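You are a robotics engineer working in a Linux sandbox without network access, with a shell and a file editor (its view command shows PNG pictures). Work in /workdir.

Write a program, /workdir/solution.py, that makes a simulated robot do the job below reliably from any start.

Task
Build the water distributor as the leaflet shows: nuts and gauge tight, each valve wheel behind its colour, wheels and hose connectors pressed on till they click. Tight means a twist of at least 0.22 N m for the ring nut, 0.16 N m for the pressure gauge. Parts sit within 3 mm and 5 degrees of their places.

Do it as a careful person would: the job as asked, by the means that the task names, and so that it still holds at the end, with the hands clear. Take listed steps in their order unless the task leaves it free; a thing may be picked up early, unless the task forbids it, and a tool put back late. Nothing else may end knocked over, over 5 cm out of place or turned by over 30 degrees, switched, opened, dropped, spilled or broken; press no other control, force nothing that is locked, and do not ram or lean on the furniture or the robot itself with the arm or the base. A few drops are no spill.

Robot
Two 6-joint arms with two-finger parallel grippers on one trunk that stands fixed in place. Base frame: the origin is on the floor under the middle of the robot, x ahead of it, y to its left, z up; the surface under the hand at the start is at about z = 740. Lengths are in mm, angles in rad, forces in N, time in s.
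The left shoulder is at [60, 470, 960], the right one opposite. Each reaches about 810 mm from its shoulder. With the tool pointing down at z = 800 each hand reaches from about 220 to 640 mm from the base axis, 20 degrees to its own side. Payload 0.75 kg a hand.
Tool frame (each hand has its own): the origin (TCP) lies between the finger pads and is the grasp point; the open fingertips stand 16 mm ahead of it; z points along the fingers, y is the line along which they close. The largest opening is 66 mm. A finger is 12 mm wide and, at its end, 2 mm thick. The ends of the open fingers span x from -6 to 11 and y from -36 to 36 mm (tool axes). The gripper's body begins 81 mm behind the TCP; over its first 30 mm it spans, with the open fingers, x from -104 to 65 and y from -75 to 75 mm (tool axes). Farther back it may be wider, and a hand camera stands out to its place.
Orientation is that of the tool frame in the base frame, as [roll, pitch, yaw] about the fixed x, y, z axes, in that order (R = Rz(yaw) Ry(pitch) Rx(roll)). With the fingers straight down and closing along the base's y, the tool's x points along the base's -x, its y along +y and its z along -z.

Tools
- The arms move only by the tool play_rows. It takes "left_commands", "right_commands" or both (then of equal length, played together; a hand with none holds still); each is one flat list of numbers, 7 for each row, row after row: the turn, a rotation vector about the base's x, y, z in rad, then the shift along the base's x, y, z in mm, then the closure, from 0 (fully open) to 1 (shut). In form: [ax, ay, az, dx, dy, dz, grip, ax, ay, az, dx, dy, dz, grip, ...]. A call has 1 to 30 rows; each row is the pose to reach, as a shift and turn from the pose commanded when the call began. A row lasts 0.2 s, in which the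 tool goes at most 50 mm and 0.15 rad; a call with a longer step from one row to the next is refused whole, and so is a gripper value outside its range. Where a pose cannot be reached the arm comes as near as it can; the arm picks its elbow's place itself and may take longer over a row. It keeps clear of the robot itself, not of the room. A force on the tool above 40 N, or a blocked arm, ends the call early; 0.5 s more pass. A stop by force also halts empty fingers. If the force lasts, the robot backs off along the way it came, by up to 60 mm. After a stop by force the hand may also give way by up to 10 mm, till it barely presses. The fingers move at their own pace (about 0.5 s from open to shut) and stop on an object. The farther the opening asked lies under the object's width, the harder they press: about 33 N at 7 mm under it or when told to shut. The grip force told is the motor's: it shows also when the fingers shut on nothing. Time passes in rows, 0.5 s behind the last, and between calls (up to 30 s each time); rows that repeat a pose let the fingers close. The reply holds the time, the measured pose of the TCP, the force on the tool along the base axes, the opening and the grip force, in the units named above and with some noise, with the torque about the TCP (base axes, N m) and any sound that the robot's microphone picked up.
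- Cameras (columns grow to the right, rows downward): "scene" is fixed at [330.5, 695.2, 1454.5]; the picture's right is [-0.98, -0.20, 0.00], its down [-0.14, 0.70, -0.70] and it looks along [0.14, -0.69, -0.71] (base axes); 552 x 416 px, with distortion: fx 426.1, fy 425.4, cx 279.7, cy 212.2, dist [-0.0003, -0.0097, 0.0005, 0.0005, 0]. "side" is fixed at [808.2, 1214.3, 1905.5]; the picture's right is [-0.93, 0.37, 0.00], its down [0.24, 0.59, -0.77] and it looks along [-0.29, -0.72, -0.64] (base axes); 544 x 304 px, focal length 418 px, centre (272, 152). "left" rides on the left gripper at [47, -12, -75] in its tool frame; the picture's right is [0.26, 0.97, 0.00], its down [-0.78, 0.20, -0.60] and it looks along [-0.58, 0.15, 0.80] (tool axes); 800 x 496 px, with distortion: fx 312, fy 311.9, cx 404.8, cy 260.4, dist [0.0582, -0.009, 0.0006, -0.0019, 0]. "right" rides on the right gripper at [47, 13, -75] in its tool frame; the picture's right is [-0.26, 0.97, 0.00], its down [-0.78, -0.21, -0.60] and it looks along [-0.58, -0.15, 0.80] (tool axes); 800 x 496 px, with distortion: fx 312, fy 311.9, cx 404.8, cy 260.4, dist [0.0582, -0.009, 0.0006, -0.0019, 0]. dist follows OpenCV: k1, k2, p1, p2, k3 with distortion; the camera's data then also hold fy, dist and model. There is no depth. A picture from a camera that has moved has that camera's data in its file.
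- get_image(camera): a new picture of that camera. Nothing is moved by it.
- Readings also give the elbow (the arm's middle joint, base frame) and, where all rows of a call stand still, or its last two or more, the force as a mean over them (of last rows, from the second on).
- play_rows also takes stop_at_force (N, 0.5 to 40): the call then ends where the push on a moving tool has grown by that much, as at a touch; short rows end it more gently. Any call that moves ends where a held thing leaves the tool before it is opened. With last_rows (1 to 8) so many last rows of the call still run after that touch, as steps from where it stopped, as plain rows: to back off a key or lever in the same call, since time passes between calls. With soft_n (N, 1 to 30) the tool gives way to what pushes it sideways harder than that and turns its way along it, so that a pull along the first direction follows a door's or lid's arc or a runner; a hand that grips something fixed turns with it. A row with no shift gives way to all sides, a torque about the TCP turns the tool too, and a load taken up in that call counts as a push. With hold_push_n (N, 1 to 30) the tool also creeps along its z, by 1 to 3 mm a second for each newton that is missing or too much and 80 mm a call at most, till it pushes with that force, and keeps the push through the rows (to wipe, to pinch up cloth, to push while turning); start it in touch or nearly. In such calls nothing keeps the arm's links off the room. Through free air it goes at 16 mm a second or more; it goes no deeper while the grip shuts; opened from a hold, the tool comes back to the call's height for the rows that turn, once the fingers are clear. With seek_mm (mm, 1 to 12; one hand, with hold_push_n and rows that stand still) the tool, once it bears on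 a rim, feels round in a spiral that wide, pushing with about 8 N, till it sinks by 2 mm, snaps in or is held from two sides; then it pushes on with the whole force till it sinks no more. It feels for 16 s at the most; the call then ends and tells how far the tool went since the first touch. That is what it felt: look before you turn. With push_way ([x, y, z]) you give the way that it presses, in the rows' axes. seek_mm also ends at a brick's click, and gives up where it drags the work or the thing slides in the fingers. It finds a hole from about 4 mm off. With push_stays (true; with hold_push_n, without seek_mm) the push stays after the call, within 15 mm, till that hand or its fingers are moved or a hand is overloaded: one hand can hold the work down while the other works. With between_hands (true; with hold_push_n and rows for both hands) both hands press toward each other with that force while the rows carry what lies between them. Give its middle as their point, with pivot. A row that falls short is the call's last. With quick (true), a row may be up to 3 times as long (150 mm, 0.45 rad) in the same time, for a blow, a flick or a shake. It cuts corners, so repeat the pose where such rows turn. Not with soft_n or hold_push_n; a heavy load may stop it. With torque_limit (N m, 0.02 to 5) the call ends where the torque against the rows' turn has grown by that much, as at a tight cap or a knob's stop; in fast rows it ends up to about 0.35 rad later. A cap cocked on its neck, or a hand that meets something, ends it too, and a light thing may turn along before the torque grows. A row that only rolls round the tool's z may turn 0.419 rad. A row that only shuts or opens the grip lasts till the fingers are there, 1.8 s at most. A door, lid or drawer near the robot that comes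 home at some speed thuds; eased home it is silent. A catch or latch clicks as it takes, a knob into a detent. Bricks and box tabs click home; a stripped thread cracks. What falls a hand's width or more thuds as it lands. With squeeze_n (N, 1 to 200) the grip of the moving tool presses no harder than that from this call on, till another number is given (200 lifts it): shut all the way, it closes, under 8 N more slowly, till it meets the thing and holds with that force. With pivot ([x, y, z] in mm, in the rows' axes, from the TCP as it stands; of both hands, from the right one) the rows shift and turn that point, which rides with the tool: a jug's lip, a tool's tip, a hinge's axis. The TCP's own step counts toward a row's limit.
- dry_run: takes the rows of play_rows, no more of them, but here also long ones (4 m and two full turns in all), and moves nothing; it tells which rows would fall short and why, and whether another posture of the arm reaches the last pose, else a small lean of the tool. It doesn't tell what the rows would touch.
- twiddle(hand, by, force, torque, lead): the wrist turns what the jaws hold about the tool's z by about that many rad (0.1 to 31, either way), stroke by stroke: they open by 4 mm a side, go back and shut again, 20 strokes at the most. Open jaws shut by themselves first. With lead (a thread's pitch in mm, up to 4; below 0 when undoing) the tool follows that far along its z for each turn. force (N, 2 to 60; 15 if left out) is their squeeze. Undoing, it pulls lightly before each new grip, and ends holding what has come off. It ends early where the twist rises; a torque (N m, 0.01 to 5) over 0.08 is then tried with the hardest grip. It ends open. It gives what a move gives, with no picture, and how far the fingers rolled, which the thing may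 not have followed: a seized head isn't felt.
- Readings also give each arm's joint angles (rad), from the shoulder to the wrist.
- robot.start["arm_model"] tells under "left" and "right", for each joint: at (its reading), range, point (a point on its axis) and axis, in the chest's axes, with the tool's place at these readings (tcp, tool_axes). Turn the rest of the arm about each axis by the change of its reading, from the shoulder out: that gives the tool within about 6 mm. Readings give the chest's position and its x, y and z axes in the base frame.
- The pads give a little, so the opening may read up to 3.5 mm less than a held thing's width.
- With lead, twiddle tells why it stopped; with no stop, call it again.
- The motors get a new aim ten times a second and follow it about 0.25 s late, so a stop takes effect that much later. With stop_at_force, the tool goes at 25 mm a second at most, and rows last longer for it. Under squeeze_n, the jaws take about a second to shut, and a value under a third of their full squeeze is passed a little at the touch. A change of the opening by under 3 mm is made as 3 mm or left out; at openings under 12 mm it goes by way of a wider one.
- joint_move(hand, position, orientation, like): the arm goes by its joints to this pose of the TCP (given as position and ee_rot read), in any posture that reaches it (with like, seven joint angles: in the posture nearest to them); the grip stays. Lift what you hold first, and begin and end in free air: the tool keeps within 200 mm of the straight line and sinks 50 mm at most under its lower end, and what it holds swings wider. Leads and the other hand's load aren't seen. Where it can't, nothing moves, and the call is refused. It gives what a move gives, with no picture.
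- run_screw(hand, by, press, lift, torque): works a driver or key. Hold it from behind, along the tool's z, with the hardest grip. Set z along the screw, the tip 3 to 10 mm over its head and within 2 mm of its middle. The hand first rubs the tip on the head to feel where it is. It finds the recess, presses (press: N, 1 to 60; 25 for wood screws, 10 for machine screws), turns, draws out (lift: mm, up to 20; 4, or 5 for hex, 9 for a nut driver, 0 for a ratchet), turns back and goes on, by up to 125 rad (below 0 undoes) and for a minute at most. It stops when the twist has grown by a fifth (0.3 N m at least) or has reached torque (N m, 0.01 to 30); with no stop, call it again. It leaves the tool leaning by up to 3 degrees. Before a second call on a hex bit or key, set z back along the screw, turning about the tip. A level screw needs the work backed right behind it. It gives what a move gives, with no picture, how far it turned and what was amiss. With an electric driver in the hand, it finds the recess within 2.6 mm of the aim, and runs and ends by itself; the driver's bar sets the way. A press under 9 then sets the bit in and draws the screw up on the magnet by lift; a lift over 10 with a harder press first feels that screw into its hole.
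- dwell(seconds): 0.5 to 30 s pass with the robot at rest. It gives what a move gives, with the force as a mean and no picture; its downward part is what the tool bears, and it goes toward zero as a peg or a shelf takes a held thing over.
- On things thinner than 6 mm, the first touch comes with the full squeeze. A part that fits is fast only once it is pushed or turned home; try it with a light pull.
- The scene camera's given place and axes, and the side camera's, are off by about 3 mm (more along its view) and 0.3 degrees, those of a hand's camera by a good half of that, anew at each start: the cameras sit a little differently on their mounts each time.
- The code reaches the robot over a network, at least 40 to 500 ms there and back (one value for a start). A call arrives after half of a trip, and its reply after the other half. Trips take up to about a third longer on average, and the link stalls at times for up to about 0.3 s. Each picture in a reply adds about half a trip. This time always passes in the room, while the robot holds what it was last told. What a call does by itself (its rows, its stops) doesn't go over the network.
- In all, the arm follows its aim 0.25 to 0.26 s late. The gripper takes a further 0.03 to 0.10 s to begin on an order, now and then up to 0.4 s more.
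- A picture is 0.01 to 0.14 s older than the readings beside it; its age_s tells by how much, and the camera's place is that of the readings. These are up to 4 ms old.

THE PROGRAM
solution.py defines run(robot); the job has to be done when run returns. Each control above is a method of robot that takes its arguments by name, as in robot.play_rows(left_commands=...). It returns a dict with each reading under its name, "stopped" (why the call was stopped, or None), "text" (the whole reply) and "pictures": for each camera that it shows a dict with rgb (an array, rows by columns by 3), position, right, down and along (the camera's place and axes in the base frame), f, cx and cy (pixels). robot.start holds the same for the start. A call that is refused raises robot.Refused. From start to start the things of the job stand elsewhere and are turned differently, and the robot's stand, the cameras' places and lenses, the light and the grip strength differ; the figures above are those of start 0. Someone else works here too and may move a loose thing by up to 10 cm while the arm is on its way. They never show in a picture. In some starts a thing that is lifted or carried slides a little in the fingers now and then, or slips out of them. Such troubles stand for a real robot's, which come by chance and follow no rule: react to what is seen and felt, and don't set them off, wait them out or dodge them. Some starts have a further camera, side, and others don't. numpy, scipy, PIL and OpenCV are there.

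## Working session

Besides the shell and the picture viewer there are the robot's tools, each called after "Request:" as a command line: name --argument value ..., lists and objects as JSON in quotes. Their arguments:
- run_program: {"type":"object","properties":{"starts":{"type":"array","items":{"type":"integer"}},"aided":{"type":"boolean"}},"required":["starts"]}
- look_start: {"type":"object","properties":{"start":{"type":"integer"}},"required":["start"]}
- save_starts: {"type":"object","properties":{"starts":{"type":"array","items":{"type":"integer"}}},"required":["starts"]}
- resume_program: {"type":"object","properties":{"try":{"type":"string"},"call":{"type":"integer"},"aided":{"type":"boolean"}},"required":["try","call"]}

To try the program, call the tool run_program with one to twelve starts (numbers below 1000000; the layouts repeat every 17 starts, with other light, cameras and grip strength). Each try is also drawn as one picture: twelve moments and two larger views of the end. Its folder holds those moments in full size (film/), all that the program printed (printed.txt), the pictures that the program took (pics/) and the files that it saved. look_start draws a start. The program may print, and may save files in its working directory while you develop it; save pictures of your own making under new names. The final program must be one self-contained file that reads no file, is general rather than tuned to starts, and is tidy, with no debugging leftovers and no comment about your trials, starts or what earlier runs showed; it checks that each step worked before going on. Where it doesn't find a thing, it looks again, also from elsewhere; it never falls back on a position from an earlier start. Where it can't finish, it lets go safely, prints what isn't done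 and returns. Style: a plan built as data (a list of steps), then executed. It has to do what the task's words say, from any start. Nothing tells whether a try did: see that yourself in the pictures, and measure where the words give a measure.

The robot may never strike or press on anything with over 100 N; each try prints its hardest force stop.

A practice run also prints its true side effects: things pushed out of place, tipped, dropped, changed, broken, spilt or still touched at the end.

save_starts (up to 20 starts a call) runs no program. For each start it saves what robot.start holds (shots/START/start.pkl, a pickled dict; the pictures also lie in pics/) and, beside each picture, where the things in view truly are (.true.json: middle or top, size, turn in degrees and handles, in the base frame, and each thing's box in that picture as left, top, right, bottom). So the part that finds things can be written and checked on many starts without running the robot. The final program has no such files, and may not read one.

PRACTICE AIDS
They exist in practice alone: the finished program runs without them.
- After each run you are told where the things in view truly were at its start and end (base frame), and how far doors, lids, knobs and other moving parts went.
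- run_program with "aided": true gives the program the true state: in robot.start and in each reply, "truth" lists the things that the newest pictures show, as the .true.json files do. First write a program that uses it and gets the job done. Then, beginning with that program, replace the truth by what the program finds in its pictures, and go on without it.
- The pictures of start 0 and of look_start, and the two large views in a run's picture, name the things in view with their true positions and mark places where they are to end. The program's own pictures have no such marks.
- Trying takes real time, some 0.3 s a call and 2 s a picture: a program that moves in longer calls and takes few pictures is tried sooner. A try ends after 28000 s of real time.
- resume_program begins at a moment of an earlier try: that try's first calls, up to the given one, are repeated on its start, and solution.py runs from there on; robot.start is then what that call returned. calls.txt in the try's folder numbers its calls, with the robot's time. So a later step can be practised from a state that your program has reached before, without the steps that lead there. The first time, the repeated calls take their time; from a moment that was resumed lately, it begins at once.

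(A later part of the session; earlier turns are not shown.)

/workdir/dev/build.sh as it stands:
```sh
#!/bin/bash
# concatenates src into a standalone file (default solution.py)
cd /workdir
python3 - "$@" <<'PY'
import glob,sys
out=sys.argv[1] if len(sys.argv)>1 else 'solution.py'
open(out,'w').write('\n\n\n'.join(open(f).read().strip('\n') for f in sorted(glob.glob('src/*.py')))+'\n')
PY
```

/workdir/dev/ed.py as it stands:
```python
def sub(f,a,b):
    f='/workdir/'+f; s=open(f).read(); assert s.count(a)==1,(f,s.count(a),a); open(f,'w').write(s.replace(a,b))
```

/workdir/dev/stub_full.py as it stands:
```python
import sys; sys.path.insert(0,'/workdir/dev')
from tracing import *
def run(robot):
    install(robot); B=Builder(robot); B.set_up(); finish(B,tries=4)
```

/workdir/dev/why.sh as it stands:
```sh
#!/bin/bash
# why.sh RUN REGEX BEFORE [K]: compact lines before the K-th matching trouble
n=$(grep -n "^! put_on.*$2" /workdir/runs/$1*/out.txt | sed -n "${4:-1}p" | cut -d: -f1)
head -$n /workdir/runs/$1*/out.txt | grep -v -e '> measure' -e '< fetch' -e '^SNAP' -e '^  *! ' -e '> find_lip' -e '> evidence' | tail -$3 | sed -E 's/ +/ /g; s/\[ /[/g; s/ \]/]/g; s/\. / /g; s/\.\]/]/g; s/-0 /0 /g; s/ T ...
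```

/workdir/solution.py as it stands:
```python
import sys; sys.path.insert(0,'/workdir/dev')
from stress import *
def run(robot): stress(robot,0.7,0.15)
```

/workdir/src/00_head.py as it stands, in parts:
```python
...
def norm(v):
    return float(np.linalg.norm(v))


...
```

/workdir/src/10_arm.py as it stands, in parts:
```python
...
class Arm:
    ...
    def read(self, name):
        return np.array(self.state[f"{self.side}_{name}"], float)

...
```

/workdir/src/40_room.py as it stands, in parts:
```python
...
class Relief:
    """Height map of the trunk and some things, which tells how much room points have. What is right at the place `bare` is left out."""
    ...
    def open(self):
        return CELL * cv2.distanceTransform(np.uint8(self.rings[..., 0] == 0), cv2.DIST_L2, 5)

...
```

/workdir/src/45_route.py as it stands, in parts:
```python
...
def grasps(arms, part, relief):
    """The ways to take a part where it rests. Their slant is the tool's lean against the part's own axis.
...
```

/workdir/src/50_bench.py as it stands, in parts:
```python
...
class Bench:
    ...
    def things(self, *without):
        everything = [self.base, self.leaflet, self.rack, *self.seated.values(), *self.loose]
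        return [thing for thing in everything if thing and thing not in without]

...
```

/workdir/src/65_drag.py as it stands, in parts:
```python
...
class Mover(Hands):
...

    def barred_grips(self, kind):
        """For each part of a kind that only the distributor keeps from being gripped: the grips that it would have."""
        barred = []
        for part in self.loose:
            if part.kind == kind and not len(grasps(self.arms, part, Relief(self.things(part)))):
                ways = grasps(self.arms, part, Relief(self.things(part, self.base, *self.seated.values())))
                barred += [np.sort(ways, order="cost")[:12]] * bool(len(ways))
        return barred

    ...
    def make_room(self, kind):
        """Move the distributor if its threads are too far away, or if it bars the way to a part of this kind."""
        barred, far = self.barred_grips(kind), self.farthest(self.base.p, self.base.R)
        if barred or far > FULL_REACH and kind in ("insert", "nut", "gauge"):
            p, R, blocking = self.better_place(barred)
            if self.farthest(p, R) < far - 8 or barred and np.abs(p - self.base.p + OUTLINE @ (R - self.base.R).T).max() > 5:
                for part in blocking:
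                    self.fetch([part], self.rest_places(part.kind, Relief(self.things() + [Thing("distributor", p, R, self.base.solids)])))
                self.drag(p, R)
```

```bash
cd /workdir; dev/why.sh 053_start214 'insert slipped' 9 1; dev/why.sh 053_start214 'did not arrive' 9 1; dev/why.sh 053_start214 'gauge slipped' 9 1; grep -c 'left the tool' runs/04[3-9]*/out.txt runs/05*/out.txt | grep -v ':0'
```

```text
  645 L23 [426.3 178.6 805] h-173.9 l0.2 F [5 -4 -3] w65.8 
  pic 77 left 
 summit confirm [0.7 -0.5 0.2] m0.43 bg0.13
  646 L3 [425.9 178.8 805] h-173.9 l0.1 F [5 -4 -2] w27.8 
  649 L10 [425.5 179.5 755.7] h-173.5 l0.0 F [0 0 1] w27.8 
  650 L3 [425.6 179.4 755.7] h-173.5 l0.0 F [0 0 4] w15.1 
  653 L7 [423.8 178.7 801.9] h-173.5 l-0.2 F [0 1 -0] w0.0 stopped in row 7 (left hand): the held thing left the tool; the commanded pose is now the measured one
 > carry L [15197]
! put_on the insert slipped out
  1111 R3 [326.3 -256.4 785.2] h-60.5 l51.9 F [-2 -5 2] w28.1 
  1113 R10 [325.1 -257.7 749.9] h-64.0 l51.8 F [-3 -4 7] w27.6 
  1114 R2 [325.1 -257.6 750] h-64.1 l52.0 F [-3 -5 5] w27.6 
  1115 R2 [326.3 -255.4 749.9] h-64.1 l51.9 F [-1 -1 1] w27.8 
  1117 R3 [327.2 -254.2 750.1] h-64.1 l51.7 F [-2 -2 2] w12.7 
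  1119 R7 [339.2 -280 798.7] h-64.0 l51.2 F [3 4 -5] w12.7 
 > carry R [217]
  1122 R30 [395.2 -217.8 818.6] h-27.3 l38.2 F [0 1 -1] w0.0 stopped in row 10 (right hand): the held thing left the tool; the commanded pose is now the measured one
! put_on the hand did not arrive (stopped in row 10 (right hand): the held thing left the tool; the commanded pose is now the measured one)
  pic 264 left 
 summit confirm [0 0.3 0.7] m0.77 bg0.16
 summit confirm [0 4 6] m0.51 bg0.16
  2586 L3 [355.3 293.4 809.4] h45.0 l12.1 F [-4 4 2] w55.0 
  2589 L10 [355.5 293.1 761.8] h45.0 l12.0 F [2 0 1] w55.0 
  2590 L3 [355.5 294 761.7] h44.7 l11.9 F [0 -1 7] w40.3 
  2593 L7 [353.9 294.3 785.6] h44.7 l11.8 F [-1 2 1] w0.0 stopped in row 7 (left hand): the held thing left the tool; the commanded pose is now the measured one
 > carry L [834]
! put_on the gauge slipped out
runs/045_start12/out.txt:1
runs/053_start214/out.txt:6
```

```bash
cd /workdir && cat > dev/ends.py <<'EOF'
"""per run: final twists, clicks, forces"""
import sys,re,glob,numpy as np
for f in sorted(sum([glob.glob('/workdir/runs/%s*/out.txt'%r) for r in sys.argv[1:]],[])):
    txt=open(f).read(); tw=[]; ck=[]; ev=[]
    for blk in txt.split('\n> put_on ')[1:]:
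        name=blk.split('\n')[0]
        if '\n! put_on' in blk: continue
        ev+=[float(x) for x in re.findall(r'< evidence (\S+)',blk)]
        if 'nut' in name or 'gauge' in name:
            T=[float(x.split()[2]) for x in re.findall(r' T \[([^\]]*)\]',blk[blk.rfind('> tighten'):blk.rfind('< tighten')])]; tw.append('%d,%d'%(100*T[-2 if len(T)>1 else -1],100*T[-1]))
        else: ck.append(('i' if 'insert' in name else 'C' if 'snap' in blk.replace('SNAP','') else '-')+'p'*blk.count('> press_top'))
    F=max(np.linalg.norm([float(v) for v in x.split()]) for x in re.findall(r' F \[([^\]]*)\]',txt))
    print(f.split('/')[-2],' '.join(tw),'|',' '.join(ck),'| F%.0f ev%.2f'%(F,min(ev,default=0)))
EOF
python3 dev/ends.py 048 050 052 053
```

```text
048_start104 49,52 49,51 56,56 54,49 36,41 | i i i i C C | F30 ev0.14
048_start105 51,50 45,49 43,48 45,54 40,37 | i i i i C C C C C C C C | F24 ev0.22
048_start109 56,55 52,49 49,55 47,57 37,75 | i i i ip C C C C C C C C | F35 ev0.12
048_start112 44,54 51,56 45,47 47,48 55,77 | i i i i C C C C C C C C | F30 ev0.04
048_start12 47,54 49,55 46,56 45,47 37,67 | i i i i C C C C C C C C | F29 ev0.18
048_start15 61,53 63,73 44,46 42,50 35,64 | i i i i C C C C C C C C | F35 ev0.19
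050_start122 44,51 42,47 40,74 | i i i C C C C C C | F34 ev0.13
050_start124 44,56 45,48 56,61 36,44 | i i i i C C C C C C C | F37 ev0.16
050_start128 54,61 43,54 48,48 38,42 | i i ip C C C C C C C | F34 ev0.19
052_start200 45,55 44,48 47,48 45,50 36,36 | i i i i C C C C C C C C | F28 ev0.14
052_start201 47,47 43,55 46,48 45,51 36,69 | i i i i C C C C C C C C | F29 ev0.10
052_start202 51,56 47,57 51,48 44,50 36,60 | i i i i C C C C C C C C | F32 ev0.18
052_start203 45,47 56,49 42,46 45,50 33,45 | i i i i C C C C C C C C | F31 ev0.19
052_start204 51,66 43,47 45,54 51,64 64,67 | i i i i C C C C C C C C | F32 ev0.22
052_start205 42,55 42,60 43,51 46,48 71,72 | i i i i C C C C C C C C | F30 ev0.15
053_start210  | C C C | F24 ev0.26
053_start212  | C C C C | F22 ev0.26
053_start213 46,48 52,54 52,56 56,46 38,55 | i i i ip C C C C Cp C C | F34 ev0.15
053_start214 45,54 53,63 44,49 36,64 | i ip i ip C C C C C C C | F36 ev0.15
```

```bash
cd /workdir && python3 - <<'EOF'
import re,glob,numpy as np
for f in sorted(glob.glob('runs/048*/out.txt')+glob.glob('runs/05[023]*/out.txt')):
    txt=open(f).read(); S=[]; g=''
    for blk in txt.split('\n> put_on ')[1:]:
        name=blk.split('\n')[0]
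        if '\n! put_on' in blk or not('nut' in name or 'gauge' in name): continue
        S+=[float(x.split()[2]) for x in re.findall(r' T \[([^\]]*)\][^\n]*\n *< stroke True',blk)]
        if 'gauge' in name: g=' '.join('%d'%(100*float(x.split()[2])) for x in re.findall(r' T \[([^\]]*)\]',blk[blk.rfind('> tighten'):blk.rfind('< tighten')])[-14:])
    if S: print(f[5:17],np.percentile(S,[0,10,50,90,100]).round(2),g)
EOF
```

```text
048_start104 [0.   0.06 0.09 0.12 0.15] 13 6 14 24 25 28 26 28 30 35 36 39 36 41
048_start105 [0.04 0.08 0.12 0.15 0.17] 12 16 17 24 23 28 25 28 34 34 36 37 40 37
048_start109 [0.01 0.08 0.11 0.14 0.18] 14 19 24 23 24 28 31 30 35 37 37 38 37 75
048_start112 [0.   0.07 0.1  0.13 0.17] 11 16 17 19 26 25 28 27 33 32 38 30 55 77
048_start12/ [0.06 0.07 0.11 0.13 0.15] 6 14 16 26 26 25 28 32 31 31 30 39 37 67
048_start15/ [0.   0.06 0.1  0.12 0.14] 12 8 16 20 20 26 28 30 34 42 38 34 35 64
050_start122 [0.05 0.08 0.11 0.15 0.19] 13 8 17 20 24 28 30 28 33 35 34 39 40 74
050_start124 [0.04 0.08 0.1  0.14 0.16] 9 12 13 11 9 13 23 21 33 31 28 36 44
050_start128 [0.04 0.06 0.09 0.13 0.15] 6 9 9 3 14 17 17 28 33 32 37 39 38 42
052_start200 [0.01 0.07 0.11 0.14 0.16] 12 14 16 18 26 26 28 31 34 39 34 44 36 36
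052_start201 [0.   0.06 0.09 0.14 0.16] 11 10 12 15 19 21 28 32 30 36 35 40 36 69
052_start202 [0.02 0.07 0.1  0.12 0.14] 12 14 20 18 23 25 18 39 28 38 38 36 36 60
052_start203 [0.05 0.07 0.11 0.13 0.16] 12 11 14 15 21 28 27 28 32 34 37 34 33 45
052_start204 [0.05 0.08 0.1  0.14 0.17] 6 15 11 26 20 26 28 32 35 34 33 28 64 67
052_start205 [0.02 0.06 0.1  0.13 0.14] 8 7 18 20 24 28 30 25 33 35 39 32 71 72
053_start213 [0.01 0.06 0.1  0.14 0.16] 9 7 15 20 24 27 24 31 28 37 36 34 38 55
053_start214 [0.   0.06 0.09 0.14 0.15] 9 10 11 20 27 28 26 28 31 33 36 38 36 64
```

```bash
cd /workdir && python3 - <<'EOF'
import sys,re; sys.path.insert(0,'dev')
from ed import sub
sub('src/65_drag.py','''            if part.kind == kind and not len(grasps(self.arms, part, Relief(self.things(part)))):''','''            if part.kind == kind and not self.can_grip(part):''')
sub('src/65_drag.py','''    def barred_grips(self''','''    def can_grip(self, part):
        return len(grasps(self.arms, part, Relief(self.things(part)))) > 0

    def barred_grips(self''')
sub('src/65_drag.py','for part in blocking:','for part in filter(self.can_grip, blocking):')
EOF
cp dev/stub_full.py solution.py; dev/build.sh tmp/solution_054.py; timeout 200 python3 dev/sim.py 6 8 2>&1 | tail -8 | cut -c1-150
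```

```text
6 fails 0 hops 3 room 0.23 calls 487 cpu 16 0 []
8 fails 0 hops 5 room 0.13 calls 537 cpu 20 0 []
```

Request:
run_program --starts '[206,207,208,209,211,215]' --aided true

```text
start 206: the program ran to its end; ended at 1878 s after 883 calls; force stops 0; side effects: none; picture: runs/054_start206/film.png
truly, at the start (base frame, mm): water distributor middle [507.0, 103.0, 767.0], turned -90.0 degrees; valve insert middle [411.0, 130.0, 761.0], turned 39.0 degrees; valve insert middle [415.0, 270.0, 761.0], turned -30.0 degrees; valve insert middle [617.0, -55.0, 761.0], turned -29.0 degrees; valve insert middle [318.0, 197.0, 761.0], turned -127.0 degrees; ring nut middle [336.0, 98.0, 747.0], turned -97.0 degrees; ring nut middle [400.0, 2.0, 747.0], turned 115.0 degrees; ring nut middle [325.0, -70.0, 747.0], turned -66.0 degrees; ring nut middle [381.0, -136.0, 747.0], turned -77.0 degrees; pressure gauge middle [355.0, 423.0, 755.0], turned -74.0 degrees; red valve wheel middle [634.0, 443.0, 749.0], turned -101.0 degrees; blue valve wheel middle [467.0, 352.0, 749.0], turned -93.0 degrees; yellow valve wheel middle [619.0, 362.0, 749.0], turned -84.0 degrees; white valve wheel middle [577.0, 442.0, 749.0], turned 175.0 degrees; hose connector middle [457.0, -146.0, 762.0], turned -73.0 degrees; hose connector middle [433.0, -231.0, 756.0], turned -28.0 degrees
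truly, at the end (base frame, mm): water distributor middle [507.0, 103.0, 767.0], turned -90.0 degrees; valve insert middle [541.0, 37.0, 800.0], turned -5.0 degrees; valve insert middle [541.0, 103.0, 800.0], turned 134.0 degrees; valve insert middle [541.0, -29.0, 800.0], turned -60.0 degrees; valve insert middle [541.0, 169.0, 800.0], turned -8.0 degrees; ring nut middle [541.0, 169.0, 792.0], turned -82.0 degrees; ring nut middle [541.0, 103.0, 792.0], turned 117.0 degrees; ring nut middle [541.0, 37.0, 792.0], turned 26.0 degrees; ring nut middle [541.0, -29.0, 792.0], turned -8.0 degrees; pressure gauge middle [542.0, 235.0, 793.0], turned -164.0 degrees; red valve wheel middle [541.0, 169.0, 820.0], turned -147.0 degrees; blue valve wheel middle [541.0, 103.0, 820.0], turned 178.0 degrees; yellow valve wheel middle [541.0, 37.0, 820.0], turned -70.0 degrees; white valve wheel middle [541.0, -29.0, 820.0], turned 71.0 degrees; hose connector middle [487.0, 37.0, 793.0], turned 3.0 degrees; hose connector middle [487.0, 103.0, 792.0], turned -120.0 degrees
done 17 cpu 99

start 207: the program ran to its end; ended at 1914 s after 949 calls; force stops 0; side effects: none; picture: runs/054_start207/film.png
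truly, at the start (base frame, mm): water distributor middle [433.0, 49.0, 767.0], turned -93.0 degrees; valve insert middle [642.0, 239.0, 761.0], turned 133.0 degrees; valve insert middle [408.0, 479.0, 761.0], turned -165.0 degrees; valve insert middle [565.0, 13.0, 761.0], turned -18.0 degrees; valve insert middle [557.0, -111.0, 761.0], turned 6.0 degrees; ring nut middle [284.0, 38.0, 747.0], turned -103.0 degrees; ring nut middle [315.0, -54.0, 747.0], turned -89.0 degrees; ring nut middle [319.0, -114.0, 747.0], turned -101.0 degrees; ring nut middle [335.0, -182.0, 747.0], turned -108.0 degrees; pressure gauge middle [307.0, 339.0, 755.0], turned -99.0 degrees; red valve wheel middle [560.0, 334.0, 749.0], turned -134.0 degrees; blue valve wheel middle [386.0, 305.0, 749.0], turned 111.0 degrees; yellow valve wheel middle [476.0, 332.0, 749.0], turned -79.0 degrees; white valve wheel middle [347.0, 402.0, 749.0], turned -63.0 degrees; hose connector middle [532.0, -188.0, 762.0], turned -72.0 degrees; hose connector middle [414.0, -190.0, 762.0], turned -98.0 degrees
truly, at the end (base frame, mm): water distributor middle [433.0, 49.0, 767.0], turned -93.0 degrees; valve insert middle [467.0, 48.0, 800.0], turned 73.0 degrees; valve insert middle [460.0, -83.0, 800.0], turned -18.0 degrees; valve insert middle [463.0, -18.0, 800.0], turned 20.0 degrees; ring nut middle [470.0, 114.0, 792.0], turned -167.0 degrees; ring nut middle [467.0, 48.0, 792.0], turned -4.0 degrees; ring nut middle [464.0, -18.0, 792.0], turned -20.0 degrees; ring nut middle [460.0, -84.0, 792.0], turned -1.0 degrees; pressure gauge middle [473.0, 180.0, 793.0], turned 1.0 degrees; red valve wheel middle [471.0, 114.0, 820.0], turned 16.0 degrees; blue valve wheel middle [467.0, 48.0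, 820.0], turned 22.0 degrees; yellow valve wheel middle [463.0, -18.0, 820.0], turned -169.0 degrees; white valve wheel middle [460.0, -83.0, 820.0], turned -8.0 degrees; hose connector middle [410.0, -15.0, 793.0], turned -133.0 degrees; hose connector middle [413.0, 51.0, 793.0], turned -20.0 degrees; hose connector middle [407.0, -81.0, 793.0], turned -131.0 degrees
hose connector 2: the connector is not where it was
hose connector 4: the connector slipped out
done 17 cpu 120

start 208: the program ran to its end; ended at 1971 s after 1013 calls; force stops 0; side effects: none; picture: runs/054_start208/film.png
truly, at the start (base frame, mm): water distributor middle [601.0, 82.0, 767.0], turned -90.0 degrees; valve insert middle [637.0, 334.0, 761.0], turned 87.0 degrees; valve insert middle [398.0, 372.0, 761.0], turned 34.0 degrees; valve insert middle [369.0, -9.0, 761.0], turned -22.0 degrees; valve insert middle [734.0, 313.0, 761.0], turned 6.0 degrees; ring nut middle [420.0, 93.0, 747.0], turned -21.0 degrees; ring nut middle [489.0, 46.0, 747.0], turned -61.0 degrees; ring nut middle [486.0, -142.0, 747.0], turned -66.0 degrees; ring nut middle [394.0, -127.0, 747.0], turned -81.0 degrees; pressure gauge middle [440.0, 440.0, 755.0], turned -98.0 degrees; red valve wheel middle [675.0, 450.0, 749.0], turned -76.0 degrees; blue valve wheel middle [491.0, 366.0, 749.0], turned -79.0 degrees; yellow valve wheel middle [586.0, 350.0, 749.0], turned -94.0 degrees; white valve wheel middle [502.0, 460.0, 749.0], turned 61.0 degrees; hose connector middle [476.0, -60.0, 762.0], turned -90.0 degrees; hose connector middle [431.0, -226.0, 762.0], turned -113.0 degrees
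truly, at the end (base frame, mm): water distributor middle [511.0, 98.0, 767.0], turned -96.0 degrees; valve insert middle [544.0, 95.0, 800.0], turned 52.0 degrees; valve insert middle [538.0, 29.0, 800.0], turned -57.0 degrees; valve insert middle [551.0, 160.0, 800.0], turned 36.0 degrees; valve insert middle [531.0, -36.0, 800.0], turned -18.0 degrees; ring nut middle [545.0, 94.0, 792.0], turned -43.0 degrees; ring nut middle [551.0, 160.0, 792.0], turned 1.0 degrees; ring nut middle [531.0, -37.0, 792.0], turned 22.0 degrees; ring nut middle [538.0, 29.0, 792.0], turned -25.0 degrees; pressure gauge middle [558.0, 226.0, 793.0], turned -108.0 degrees; red valve wheel middle [551.0, 160.0, 820.0], turned -106.0 degrees; blue valve wheel middle [544.0, 95.0, 820.0], turned -169.0 degrees; yellow valve wheel middle [538.0, 29.0, 820.0], turned -70.0 degrees; white valve wheel middle [531.0, -36.0, 820.0], turned -59.0 degrees; hose connector middle [491.0, 100.0, 793.0], turned -159.0 degrees; hose connector middle [498.0, 166.0, 793.0], turned -171.0 degrees
done 17 cpu 91

start 209: the program ran to its end; ended at 1833 s after 840 calls; force stops 0; side effects: none; picture: runs/054_start209/film.png
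truly, at the start (base frame, mm): water distributor middle [444.0, 48.0, 767.0], turned -91.0 degrees; valve insert middle [429.0, 484.0, 761.0], turned 47.0 degrees; valve insert middle [567.0, 24.0, 761.0], turned 123.0 degrees; valve insert middle [266.0, 235.0, 761.0], turned 138.0 degrees; valve insert middle [427.0, 263.0, 761.0], turned 41.0 degrees; ring nut middle [313.0, 19.0, 747.0], turned 46.0 degrees; ring nut middle [296.0, -45.0, 747.0], turned -83.0 degrees; ring nut middle [399.0, -173.0, 747.0], turned -109.0 degrees; ring nut middle [305.0, -141.0, 747.0], turned -57.0 degrees; pressure gauge middle [298.0, 315.0, 755.0], turned -59.0 degrees; red valve wheel middle [500.0, 386.0, 749.0], turned -59.0 degrees; blue valve wheel middle [373.0, 304.0, 749.0], turned 6.0 degrees; yellow valve wheel middle [519.0, 286.0, 749.0], turned -117.0 degrees; white valve wheel middle [309.0, 389.0, 749.0], turned -74.0 degrees; hose connector middle [550.0, -69.0, 762.0], turned -85.0 degrees; hose connector middle [361.0, -295.0, 762.0], turned -74.0 degrees
truly, at the end (base frame, mm): water distributor middle [444.0, 49.0, 767.0], turned -91.0 degrees; valve insert middle [479.0, 115.0, 800.0], turned -149.0 degrees; valve insert middle [475.0, -83.0, 800.0], turned 137.0 degrees; valve insert middle [476.0, -17.0, 800.0], turned -104.0 degrees; valve insert middle [478.0, 49.0, 800.0], turned -34.0 degrees; ring nut middle [479.0, 115.0, 792.0], turned 35.0 degrees; ring nut middle [478.0, 49.0, 792.0], turned 37.0 degrees; ring nut middle [477.0, -17.0, 792.0], turned -137.0 degrees; ring nut middle [476.0, -83.0, 792.0], turned 45.0 degrees; pressure gauge middle [480.0, 181.0, 793.0], turned 75.0 degrees; red valve wheel middle [479.0, 116.0, 820.0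], turned 106.0 degrees; blue valve wheel middle [478.0, 49.0, 820.0], turned -98.0 degrees; yellow valve wheel middle [476.0, -17.0, 820.0], turned -28.0 degrees; white valve wheel middle [475.0, -83.0, 820.0], turned -15.0 degrees; hose connector middle [422.0, -82.0, 792.0], turned -175.0 degrees; hose connector middle [425.0, 116.0, 793.0], turned -104.0 degrees
done 17 cpu 85

start 211: the program ran to its end; ended at 2086 s after 1035 calls; force stops 0; side effects: none; picture: runs/054_start211/film.png
truly, at the start (base frame, mm): water distributor middle [510.0, 21.0, 767.0], turned -92.0 degrees; valve insert middle [685.0, 257.0, 761.0], turned 179.0 degrees; valve insert middle [432.0, 447.0, 761.0], turned 95.0 degrees; valve insert middle [622.0, 236.0, 761.0], turned -39.0 degrees; valve insert middle [311.0, 103.0, 761.0], turned 67.0 degrees; ring nut middle [350.0, -9.0, 747.0], turned -107.0 degrees; ring nut middle [330.0, -73.0, 747.0], turned -69.0 degrees; ring nut middle [361.0, -150.0, 747.0], turned -75.0 degrees; ring nut middle [357.0, -228.0, 747.0], turned -115.0 degrees; pressure gauge middle [388.0, 325.0, 755.0], turned -63.0 degrees; red valve wheel middle [647.0, 307.0, 749.0], turned 171.0 degrees; blue valve wheel middle [444.0, 240.0, 749.0], turned -109.0 degrees; yellow valve wheel middle [553.0, 257.0, 749.0], turned -106.0 degrees; white valve wheel middle [495.0, 353.0, 749.0], turned -98.0 degrees; hose connector middle [467.0, -256.0, 756.0], turned -162.0 degrees; hose connector middle [449.0, -335.0, 762.0], turned -79.0 degrees
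truly, at the end (base frame, mm): water distributor middle [510.0, 20.0, 767.0], turned -92.0 degrees; valve insert middle [542.0, -45.0, 800.0], turned 140.0 degrees; valve insert middle [546.0, 86.0, 800.0], turned -23.0 degrees; valve insert middle [544.0, 20.0, 800.0], turned -9.0 degrees; valve insert middle [541.0, -111.0, 800.0], turned 135.0 degrees; ring nut middle [546.0, 86.0, 792.0], turned 10.0 degrees; ring nut middle [544.0, 20.0, 792.0], turned 18.0 degrees; ring nut middle [542.0, -46.0, 792.0], turned 76.0 degrees; ring nut middle [540.0, -112.0, 792.0], turned -148.0 degrees; pressure gauge middle [548.0, 152.0, 793.0], turned -91.0 degrees; red valve wheel middle [546.0, 86.0, 820.0], turned 112.0 degrees; blue valve wheel middle [544.0, 20.0, 820.0], turned -18.0 degrees; yellow valve wheel middle [542.0, -45.0, 820.0], turned -61.0 degrees; white valve wheel middle [541.0, -111.0, 820.0], turned 35.0 degrees; hose connector middle [486.0, -111.0, 793.0], turned 152.0 degrees; hose connector middle [492.0, 88.0, 794.0], turned -94.0 degrees
insert 3: the insert is not where it was
done 17 cpu 101

start 215: the program ran to its end; ended at 2093 s after 957 calls; force stops 0; side effects: none; picture: runs/054_start215/film.png
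truly, at the start (base frame, mm): water distributor middle [516.0, 26.0, 767.0], turned -86.0 degrees; valve insert middle [263.0, -124.0, 761.0], turned -1.0 degrees; valve insert middle [317.0, 258.0, 761.0], turned 135.0 degrees; valve insert middle [406.0, 91.0, 761.0], turned -95.0 degrees; valve insert middle [268.0, 84.0, 761.0], turned -176.0 degrees; ring nut middle [374.0, -8.0, 747.0], turned -98.0 degrees; ring nut middle [283.0, -3.0, 747.0], turned 58.0 degrees; ring nut middle [309.0, -69.0, 747.0], turned -120.0 degrees; ring nut middle [305.0, -187.0, 747.0], turned -77.0 degrees; pressure gauge middle [316.0, 344.0, 755.0], turned -102.0 degrees; red valve wheel middle [529.0, 349.0, 749.0], turned -92.0 degrees; blue valve wheel middle [395.0, 261.0, 749.0], turned -94.0 degrees; yellow valve wheel middle [389.0, 185.0, 749.0], turned -111.0 degrees; white valve wheel middle [411.0, 325.0, 749.0], turned -59.0 degrees; hose connector middle [395.0, -144.0, 762.0], turned -84.0 degrees; hose connector middle [366.0, -293.0, 756.0], turned 126.0 degrees
truly, at the end (base frame, mm): water distributor middle [515.0, 26.0, 767.0], turned -86.0 degrees; valve insert middle [553.0, -37.0, 800.0], turned -91.0 degrees; valve insert middle [548.0, 29.0, 800.0], turned 58.0 degrees; valve insert middle [544.0, 95.0, 800.0], turned -126.0 degrees; valve insert middle [559.0, -103.0, 800.0], turned 95.0 degrees; ring nut middle [554.0, -37.0, 792.0], turned -145.0 degrees; ring nut middle [544.0, 95.0, 792.0], turned -167.0 degrees; ring nut middle [549.0, 29.0, 792.0], turned -43.0 degrees; ring nut middle [558.0, -103.0, 792.0], turned -118.0 degrees; pressure gauge middle [539.0, 160.0, 793.0], turned -152.0 degrees; red valve wheel middle [544.0, 95.0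, 820.0], turned -167.0 degrees; blue valve wheel middle [548.0, 29.0, 820.0], turned -169.0 degrees; yellow valve wheel middle [553.0, -37.0, 820.0], turned -20.0 degrees; white valve wheel middle [559.0, -103.0, 820.0], turned -76.0 degrees; hose connector middle [490.0, 91.0, 793.0], turned -23.0 degrees; hose connector middle [500.0, -41.0, 793.0], turned 180.0 degrees
done 17 cpu 85
```

```bash
cd /workdir && ls && wc -l src/*.py && cat dev/build.sh
```

```text
dev
mont.py
pics
runs
shots
solution.py
src
start0
tmp
    73 src/00_head.py
   198 src/10_arm.py
   205 src/15_shapes.py
   221 src/20_view.py
   103 src/30_fit.py
   225 src/35_find.py
    94 src/40_room.py
   123 src/45_route.py
   190 src/50_bench.py
   228 src/60_hands.py
    96 src/65_drag.py
   257 src/70_build.py
    31 src/80_plan.py
  2044 total
#!/bin/bash
# concatenates src into a standalone file (default solution.py)
cd /workdir
python3 - "$@" <<'PY'
import glob,sys
out=sys.argv[1] if len(sys.argv)>1 else 'solution.py'
open(out,'w').write('\n\n\n'.join(open(f).read().strip('\n') for f in sorted(glob.glob('src/*.py')))+'\n')
PY
```

```bash
cd /workdir && cat src/00_head.py src/10_arm.py src/80_plan.py
```

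```text
"""Builds the water distributor with two soft six-joint arms and their hand cameras."""
import contextlib
import functools
import itertools
from collections import namedtuple
from dataclasses import dataclass, field

import cv2
import numpy as np
from scipy import ndimage, sparse
from scipy.spatial import ConvexHull
from scipy.spatial.transform import Rotation

X, Y, Z = np.eye(3)
DOWN = np.diag([-1.0, 1.0, -1.0])
TABLE = 740.0
rad = np.radians


class Trouble(Exception):
    """A step did not work out."""


def unit(v):
    v = np.asarray(v, float)
    return v / np.maximum(np.linalg.norm(v, axis=-1, keepdims=True), 1e-12)


def norm(v):
    return float(np.linalg.norm(v))


def first(items):
    return items[0]


def dot(a, b):
    return (a * b).sum(-1)


def turn(w):
    """Rotation matrix of a rotation vector."""
    return cv2.Rodrigues(np.asarray(w, float))[0]


def turn_of(R):
    """Rotation vector of a rotation matrix."""
    return Rotation.from_matrix(R).as_rotvec()


def align(a, b):
    """The least rotation that takes direction a to direction b."""
    a, b = unit(a), unit(b)
    axis = np.cross(a, b)
    if norm(axis) < 1e-9:
        return np.eye(3) if a @ b > 0 else turn(np.pi * unit(np.cross(a, Y if abs(a[1]) < 0.9 else X)))
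    return turn(unit(axis) * np.arctan2(norm(axis), a @ b))


def angle(a, b):
    """Angle between two directions, in degrees."""
    return float(np.degrees(np.arccos(np.clip(unit(a) @ unit(b), -1, 1))))


def tool(heading, lean=0.0, cant=0.0):
    """Tool axes with the fingers down, leaning by `lean` degrees toward `heading` and by `cant` to its side. Takes arrays too."""
    heading, lean, cant = (rad(a)[..., None] for a in np.broadcast_arrays(heading, lean, cant))
    ahead = np.cos(heading) * X + np.sin(heading) * Y
    y = np.cos(cant) * np.cross(Z, ahead) + np.sin(cant) * Z
    z = np.sin(lean) * ahead + np.cos(lean) * np.cross(y, ahead)
    return np.stack([np.cross(y, z), y, z], -1)


# ---------------------------------------------------------------- the arms

JOINTS = [0, 1, 3, 4, 5, 6]
OPENING = 66.0
STIFFNESS = np.array([95.0, 215.0, 270.0, 52.0, 70.0, 25.0])
SLACK = rad([0.25, 0.07, 0.31, 0.08, 0.08, 0.29])
SLACK_PER_SAG = np.array([0, 0.55, 0.27, 0.21, 0.16, 0])


class Arm:
    """One arm: kinematics, calibration, and moves that allow for the slack that friction gives each joint."""

    def __init__(self, robot, side, state):
        model = robot.start["arm_model"][side]
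        points = np.array(model["point"])[JOINTS]
        at = np.array(model["at"])[JOINTS]
        self.robot, self.side, self.state = robot, side, state
        self.shoulder = points[1] + np.round(robot.start["chest position"])
        self.upper = norm(points[2] - points[1])
        self.fore = norm(points[4] - points[2])
        self.hand = norm(np.array(model["tcp"]) - points[4])
        elbow = points[2] - points[1]
        heading = at[0] * model["axis"][0][2]
        self.crook = np.arctan2(elbow @ [np.cos(heading), np.sin(heading), 0], elbow[2]) - at[1]
        self.signs = np.where([1, 0, 0, 1, 0, 1], np.sign(model["axis"][0][2]), 1.0)
        self.limits = np.array(model["range"])[JOINTS]
        self.offsets = np.zeros(6)
        self.mount = np.zeros(6)
        self.stand = np.zeros(3), np.eye(3)
        self.tint = np.array([190.0, 180.0, 160.0])
        self.trim = np.zeros(6)
        self.aim, self.anchored = self.motors(), False
        self.closure = 0.0
        self.hold = None
        self.parked = False
        self.clicked = False
        self.mishaps = []

    def chain(self, q):
        """Tool place and axes, and each joint's point and axis, as the robot reckons them from the angles q."""
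        q = q * self.signs
        out = np.array([np.cos(q[0]), np.sin(q[0]), 0.0])
        across = np.array([-out[1], out[0], 0.0])
        elbow = self.shoulder + self.upper * (np.sin(q[1] + self.crook) * out + np.cos(q[1] + self.crook) * Z)
        fore = np.sin(q[1] + q[2]) * out + np.cos(q[1] + q[2]) * Z
        wrist = elbow + self.fore * fore
        hinge = turn(fore * q[3]) @ across
        z = turn(hinge * q[4]) @ fore
        y = turn(z * q[5]) @ hinge
        R = np.stack([np.cross(y, z), y, z], 1)
        points = np.array([self.shoulder, self.shoulder, elbow, wrist, wrist, wrist])
        axes = np.array([Z, across, across, fore, hinge, z]) * self.signs[:, None]
        return wrist + self.hand * z, R, points, axes

    def place(self, q):
        """Where the tool truly is at the motor angles q."""
        (p, R), (shift, tilt) = self.chain(q + self.offsets)[:2], self.stand
        return tilt @ p + shift, tilt @ R

    def wrist(self, p, R):
        """Where the wrist is at true poses, seen from the shoulder."""
        return (p - self.hand * R[..., 2] - self.stand[0]) @ self.stand[1] - self.shoulder

    def angles(self, p, R):
        """Motor angles for true poses; beyond reach, those of the stretched arm."""
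        y, z = R[..., 1] @ self.stand[1], R[..., 2] @ self.stand[1]
        dx, dy, dz = np.moveaxis(self.wrist(p, R), -1, 0)
        heading, r = np.arctan2(dy, dx), np.hypot(dx, dy)
        span = np.clip(np.hypot(r, dz), 50, self.upper + self.fore - 0.01)
        a = np.arctan2(r, dz) - np.arccos((self.upper ** 2 + span ** 2 - self.fore ** 2) / (2 * self.upper * span))
        b = np.arctan2(r - self.upper * np.sin(a), dz - self.upper * np.cos(a))
        across = np.stack([-np.sin(heading), np.cos(heading), 0 * r], -1)
        fore = np.stack([np.sin(b) * np.cos(heading), np.sin(b) * np.sin(heading), np.cos(b)], -1)
        up = np.cross(fore, across)
        twist = np.arctan2(dot(z, across), -dot(z, up))
        hinge = np.cos(twist)[..., None] * across + np.sin(twist)[..., None] * up
        roll = np.arctan2(dot(np.cross(hinge, y), z), dot(hinge, y))
        bend = np.arccos(np.clip(dot(z, fore), -1, 1))
        return np.stack([heading, a - self.crook, b - a + self.crook, twist, bend, roll], -1) * self.signs - self.offsets

    def strain(self, p, R):
        """0 for easy poses, rising to 1 at the edge of the reach, of a joint's range, or of the wrist's dead centre."""
        q, wrist = self.angles(p, R), self.wrist(p, R)
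        stretch = np.linalg.norm(wrist, axis=-1)
        room = np.minimum(q - self.limits[:, 0], self.limits[:, 1] - q)
        spare = self.upper + self.fore - stretch
        return np.max([(65 - spare) / 58, (300 - stretch) / 70, (0.4 - room[..., [0, 3, 4, 5]].min(-1)) / 0.27, (0.2 - room[..., 1]) / 0.19,
                       (0.6 - q[..., 4]) / 0.36, (np.abs(q[..., 3]) - 1.5) / 0.6, (155 - wrist[..., 0]) / 60, 0 * spare], 0)

    def read(self, name):
        return np.array(self.state[f"{self.side}_{name}"], float)

    def motors(self):
        """Motor angles: the joint readings, refined by the steadier reading of the tool's pose."""
        q = self.read("joint angles")[JOINTS]
        p, R, points, axes = self.chain(q)
        told = Rotation.from_euler("xyz", self.read("ee_rot")).as_matrix()
        J = np.vstack([np.cross(axes, p - points).T / 0.1, axes.T / 0.001, np.eye(6) / 0.001])
        e = np.r_[(self.read("position") - p) / 0.1, turn_of(told @ R.T) / 0.001, np.zeros(6)]
        return q + np.linalg.lstsq(J, e, rcond=None)[0]

    def pose(self):
        return self.place(self.motors())

    @property
    def width(self):
        return float(self.read("width"))

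    def call(self, name, **arguments):
        reply = getattr(self.robot, name)(**arguments)
        self.state.update(reply)
        self.clicked |= any(line.startswith("heard") and ("snap" in line or "click" in line) for line in reply["text"].splitlines())
        if "commanded pose is now the measured one" in reply["text"]:
            self.aim = self.motors() + ("left the tool" in reply["text"]) * self.give(self.motors())[0]
        self.anchored &= not reply["stopped"] and "out of reach" not in reply["text"]
        return reply

    def anchor(self):
        """Rows count from the commanded pose, which no reading tells: set it outright, in free air, to one that keeps the arm here."""
        aim, like = self.motors() + self.give(self.motors())[0], self.read("joint angles")
        like[JOINTS] = aim
        p, R = self.chain(aim)[:2]
        with contextlib.suppress(self.robot.Refused):
            if not self.call("joint_move", hand=self.side, position=p.tolist(), like=like.tolist(),
                             orientation=Rotation.from_matrix(R).as_euler("xyz").tolist())["stopped"]:
                self.aim, self.anchored = aim, True

    def give(self, q, force=(0, 0, 0)):
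        """How far the soft joints yield to the arm's weight and a push of the tool, and how far friction lets them lag."""
        p, R, points, axes = self.chain(q)
        sag = np.zeros(6)
        for place, weight, joints in ((points[2], 1.5, 2), (points[3], 6.55, 3), (p - 11 * R[:, 0], 2.2, 6)):
            sag[:joints] += (weight * np.cross(axes, place - points)[:, 2] / 1000 / STIFFNESS)[:joints]
        push = np.cross(axes, p - points) @ force / 1000 / STIFFNESS
        return sag + push + self.trim, SLACK + SLACK_PER_SAG * np.abs(sag)

    def play(self, poses, force=(0, 0, 0), rest=1, **options):
        """Run through true poses. Each joint's aim allows for its sag, its friction and the wanted push."""
        q, lead, last, aims = self.motors(), np.zeros(6), self.aim, []
        for p, R in poses:
            goal = self.angles(p, R)
            bend, slack = self.give(goal, force)
            moving = np.abs(goal - q) > rad([0.06, 0.08, 0.12, 0.05, 0.05, 0.3])
            lead = np.where(moving, np.sign(goal - q) * slack, lead)
            q = np.where(moving, goal, q)
            aim = np.clip(q + bend + lead, self.limits[:, 0] + 0.005, self.limits[:, 1] - 0.005)
            (p0, R0), (p1, R1) = self.chain(last)[:2], self.chain(aim)[:2]
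            n = int(max(norm(p1 - p0) / 44, norm(turn_of(R1 @ R0.T)) / 0.135)) + 1
            n += n > 1 and int(np.abs(aim - last).max() / 0.2)
            aims += [last + (aim - last) * (k + 1) / n for k in range(n)]
            last = aim
        while aims:
            batch, aims = aims[:28], aims[28:]
            p0, R0 = self.chain(self.aim)[:2]
            rows = []
            for self.aim in batch + batch[-1:] * rest:
                p1, R1 = self.chain(self.aim)[:2]
                rows += [*turn_of(R1 @ R0.T), *(p1 - p0), self.closure]
            reply = self.call("play_rows", **{f"{self.side}_commands": [float(v) for v in rows]}, **options)
            if reply["stopped"] or norm(self.read("position") - p1) > 45:
                break
        return reply

    def learn(self, miss):
        """Allow from now on for a miss that the tool made hereabouts."""
        p, R = self.pose()
        self.trim = self.trim + self.angles(p - np.clip(miss, -4, 4), R) - self.angles(p, R)

    def arc(self, *stops):
        """Poses along the way that turns all joints evenly from here through these motor angles, easing in and out."""
        q, way = self.motors(), []
        for goal in stops:
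            n = int(norm((goal - q) * [14, 14, 9, 9, 9, 9])) * 3 + 3
            way += [self.place(q + (goal - q) * (i + 1) / n) for i in range(n)]
            q = goal
        kept = [self.pose()]
        for i, (p, R) in enumerate(way):
            pace = min(1.0, 0.25 * min(len(kept), 1 + (len(way) - 1 - i) / 4))
            if max(norm(p - kept[-1][0]) / 30, norm(turn_of(R @ kept[-1][1].T)) / 0.095) > pace or i == len(way) - 1:
                kept.append((p, R))
        return kept[1:]

    def settle(self, p, R, within=1.8):
        """Aim again, till the fingertips rest over their place."""
        for _ in range(4):
            p1, R1 = self.pose()
            miss = p1 + 10 * R1[:, 2] - p - 10 * R[:, 2]
            if norm(miss * [1, 1, 0.7]) < within:
                break
            self.learn(0.4 * miss)
            self.play([(p, R)])

    def fingers(self, width, **options):
        """Open or shut the fingers without moving the arm."""
        self.closure = float(np.clip(1 - width / OPENING, 0, 1))
        return self.call("play_rows", **{f"{self.side}_commands": [0, 0, 0, 0, 0, 0, self.closure] * 3}, **options)


# ---------------------------------------------------------------- the plan


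def plan(tags):
    """The leaflet's steps, in its order."""
    return [
        *(Step("insert", f"insert {k + 1}", socket - 15 * Z, lip=15, play=0.9, sinks=2.8) for k, socket in enumerate(SOCKETS)),
        *(Step("nut", f"ring nut {k + 1}", socket - 10 * Z, lip=25.5, play=0.9, sinks=17, pitch=2.0, twist=0.22) for k, socket in enumerate(SOCKETS)),
        Step("gauge", "pressure gauge", STUD - 8 * Z, lip=9.5, play=1.0, sinks=3.2, pitch=1.5, twist=0.16),
        *(Step(f"{tag} wheel", f"{tag} wheel", socket + 16.5 * Z, lip=10.5, play=1.6, sinks=4.5, clicks=True) for tag, socket in zip(tags, SOCKETS)),
        *(Step("connector", f"hose connector {k + 1}", nipple - 21.5 * Z, lip=21.5, play=1.8, sinks=5, clicks=True) for k, nipple in enumerate(NIPPLES)),
    ]


def run(robot):
    builder, steps = Builder(robot), plan(COLOURS)
    try:
        builder.set_up()
        steps = plan(builder.base.notes["tags"])
        for step in steps:
            builder.achieve(step, robot.Refused)
    except (Trouble, robot.Refused) as trouble:
        print(f"Stopped: {trouble}")
    try:
        builder.clear_hands()
        for arm in builder.arms:
            builder.park(arm)
    except (Trouble, robot.Refused) as trouble:
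        print(f"The hands are not clear: {trouble}")
    left = [step.name for step in steps if not (step in builder.seated and builder.seated[step].done)]
    print(f"Not done: {', '.join(left)}." if left else "The distributor is built.")
```

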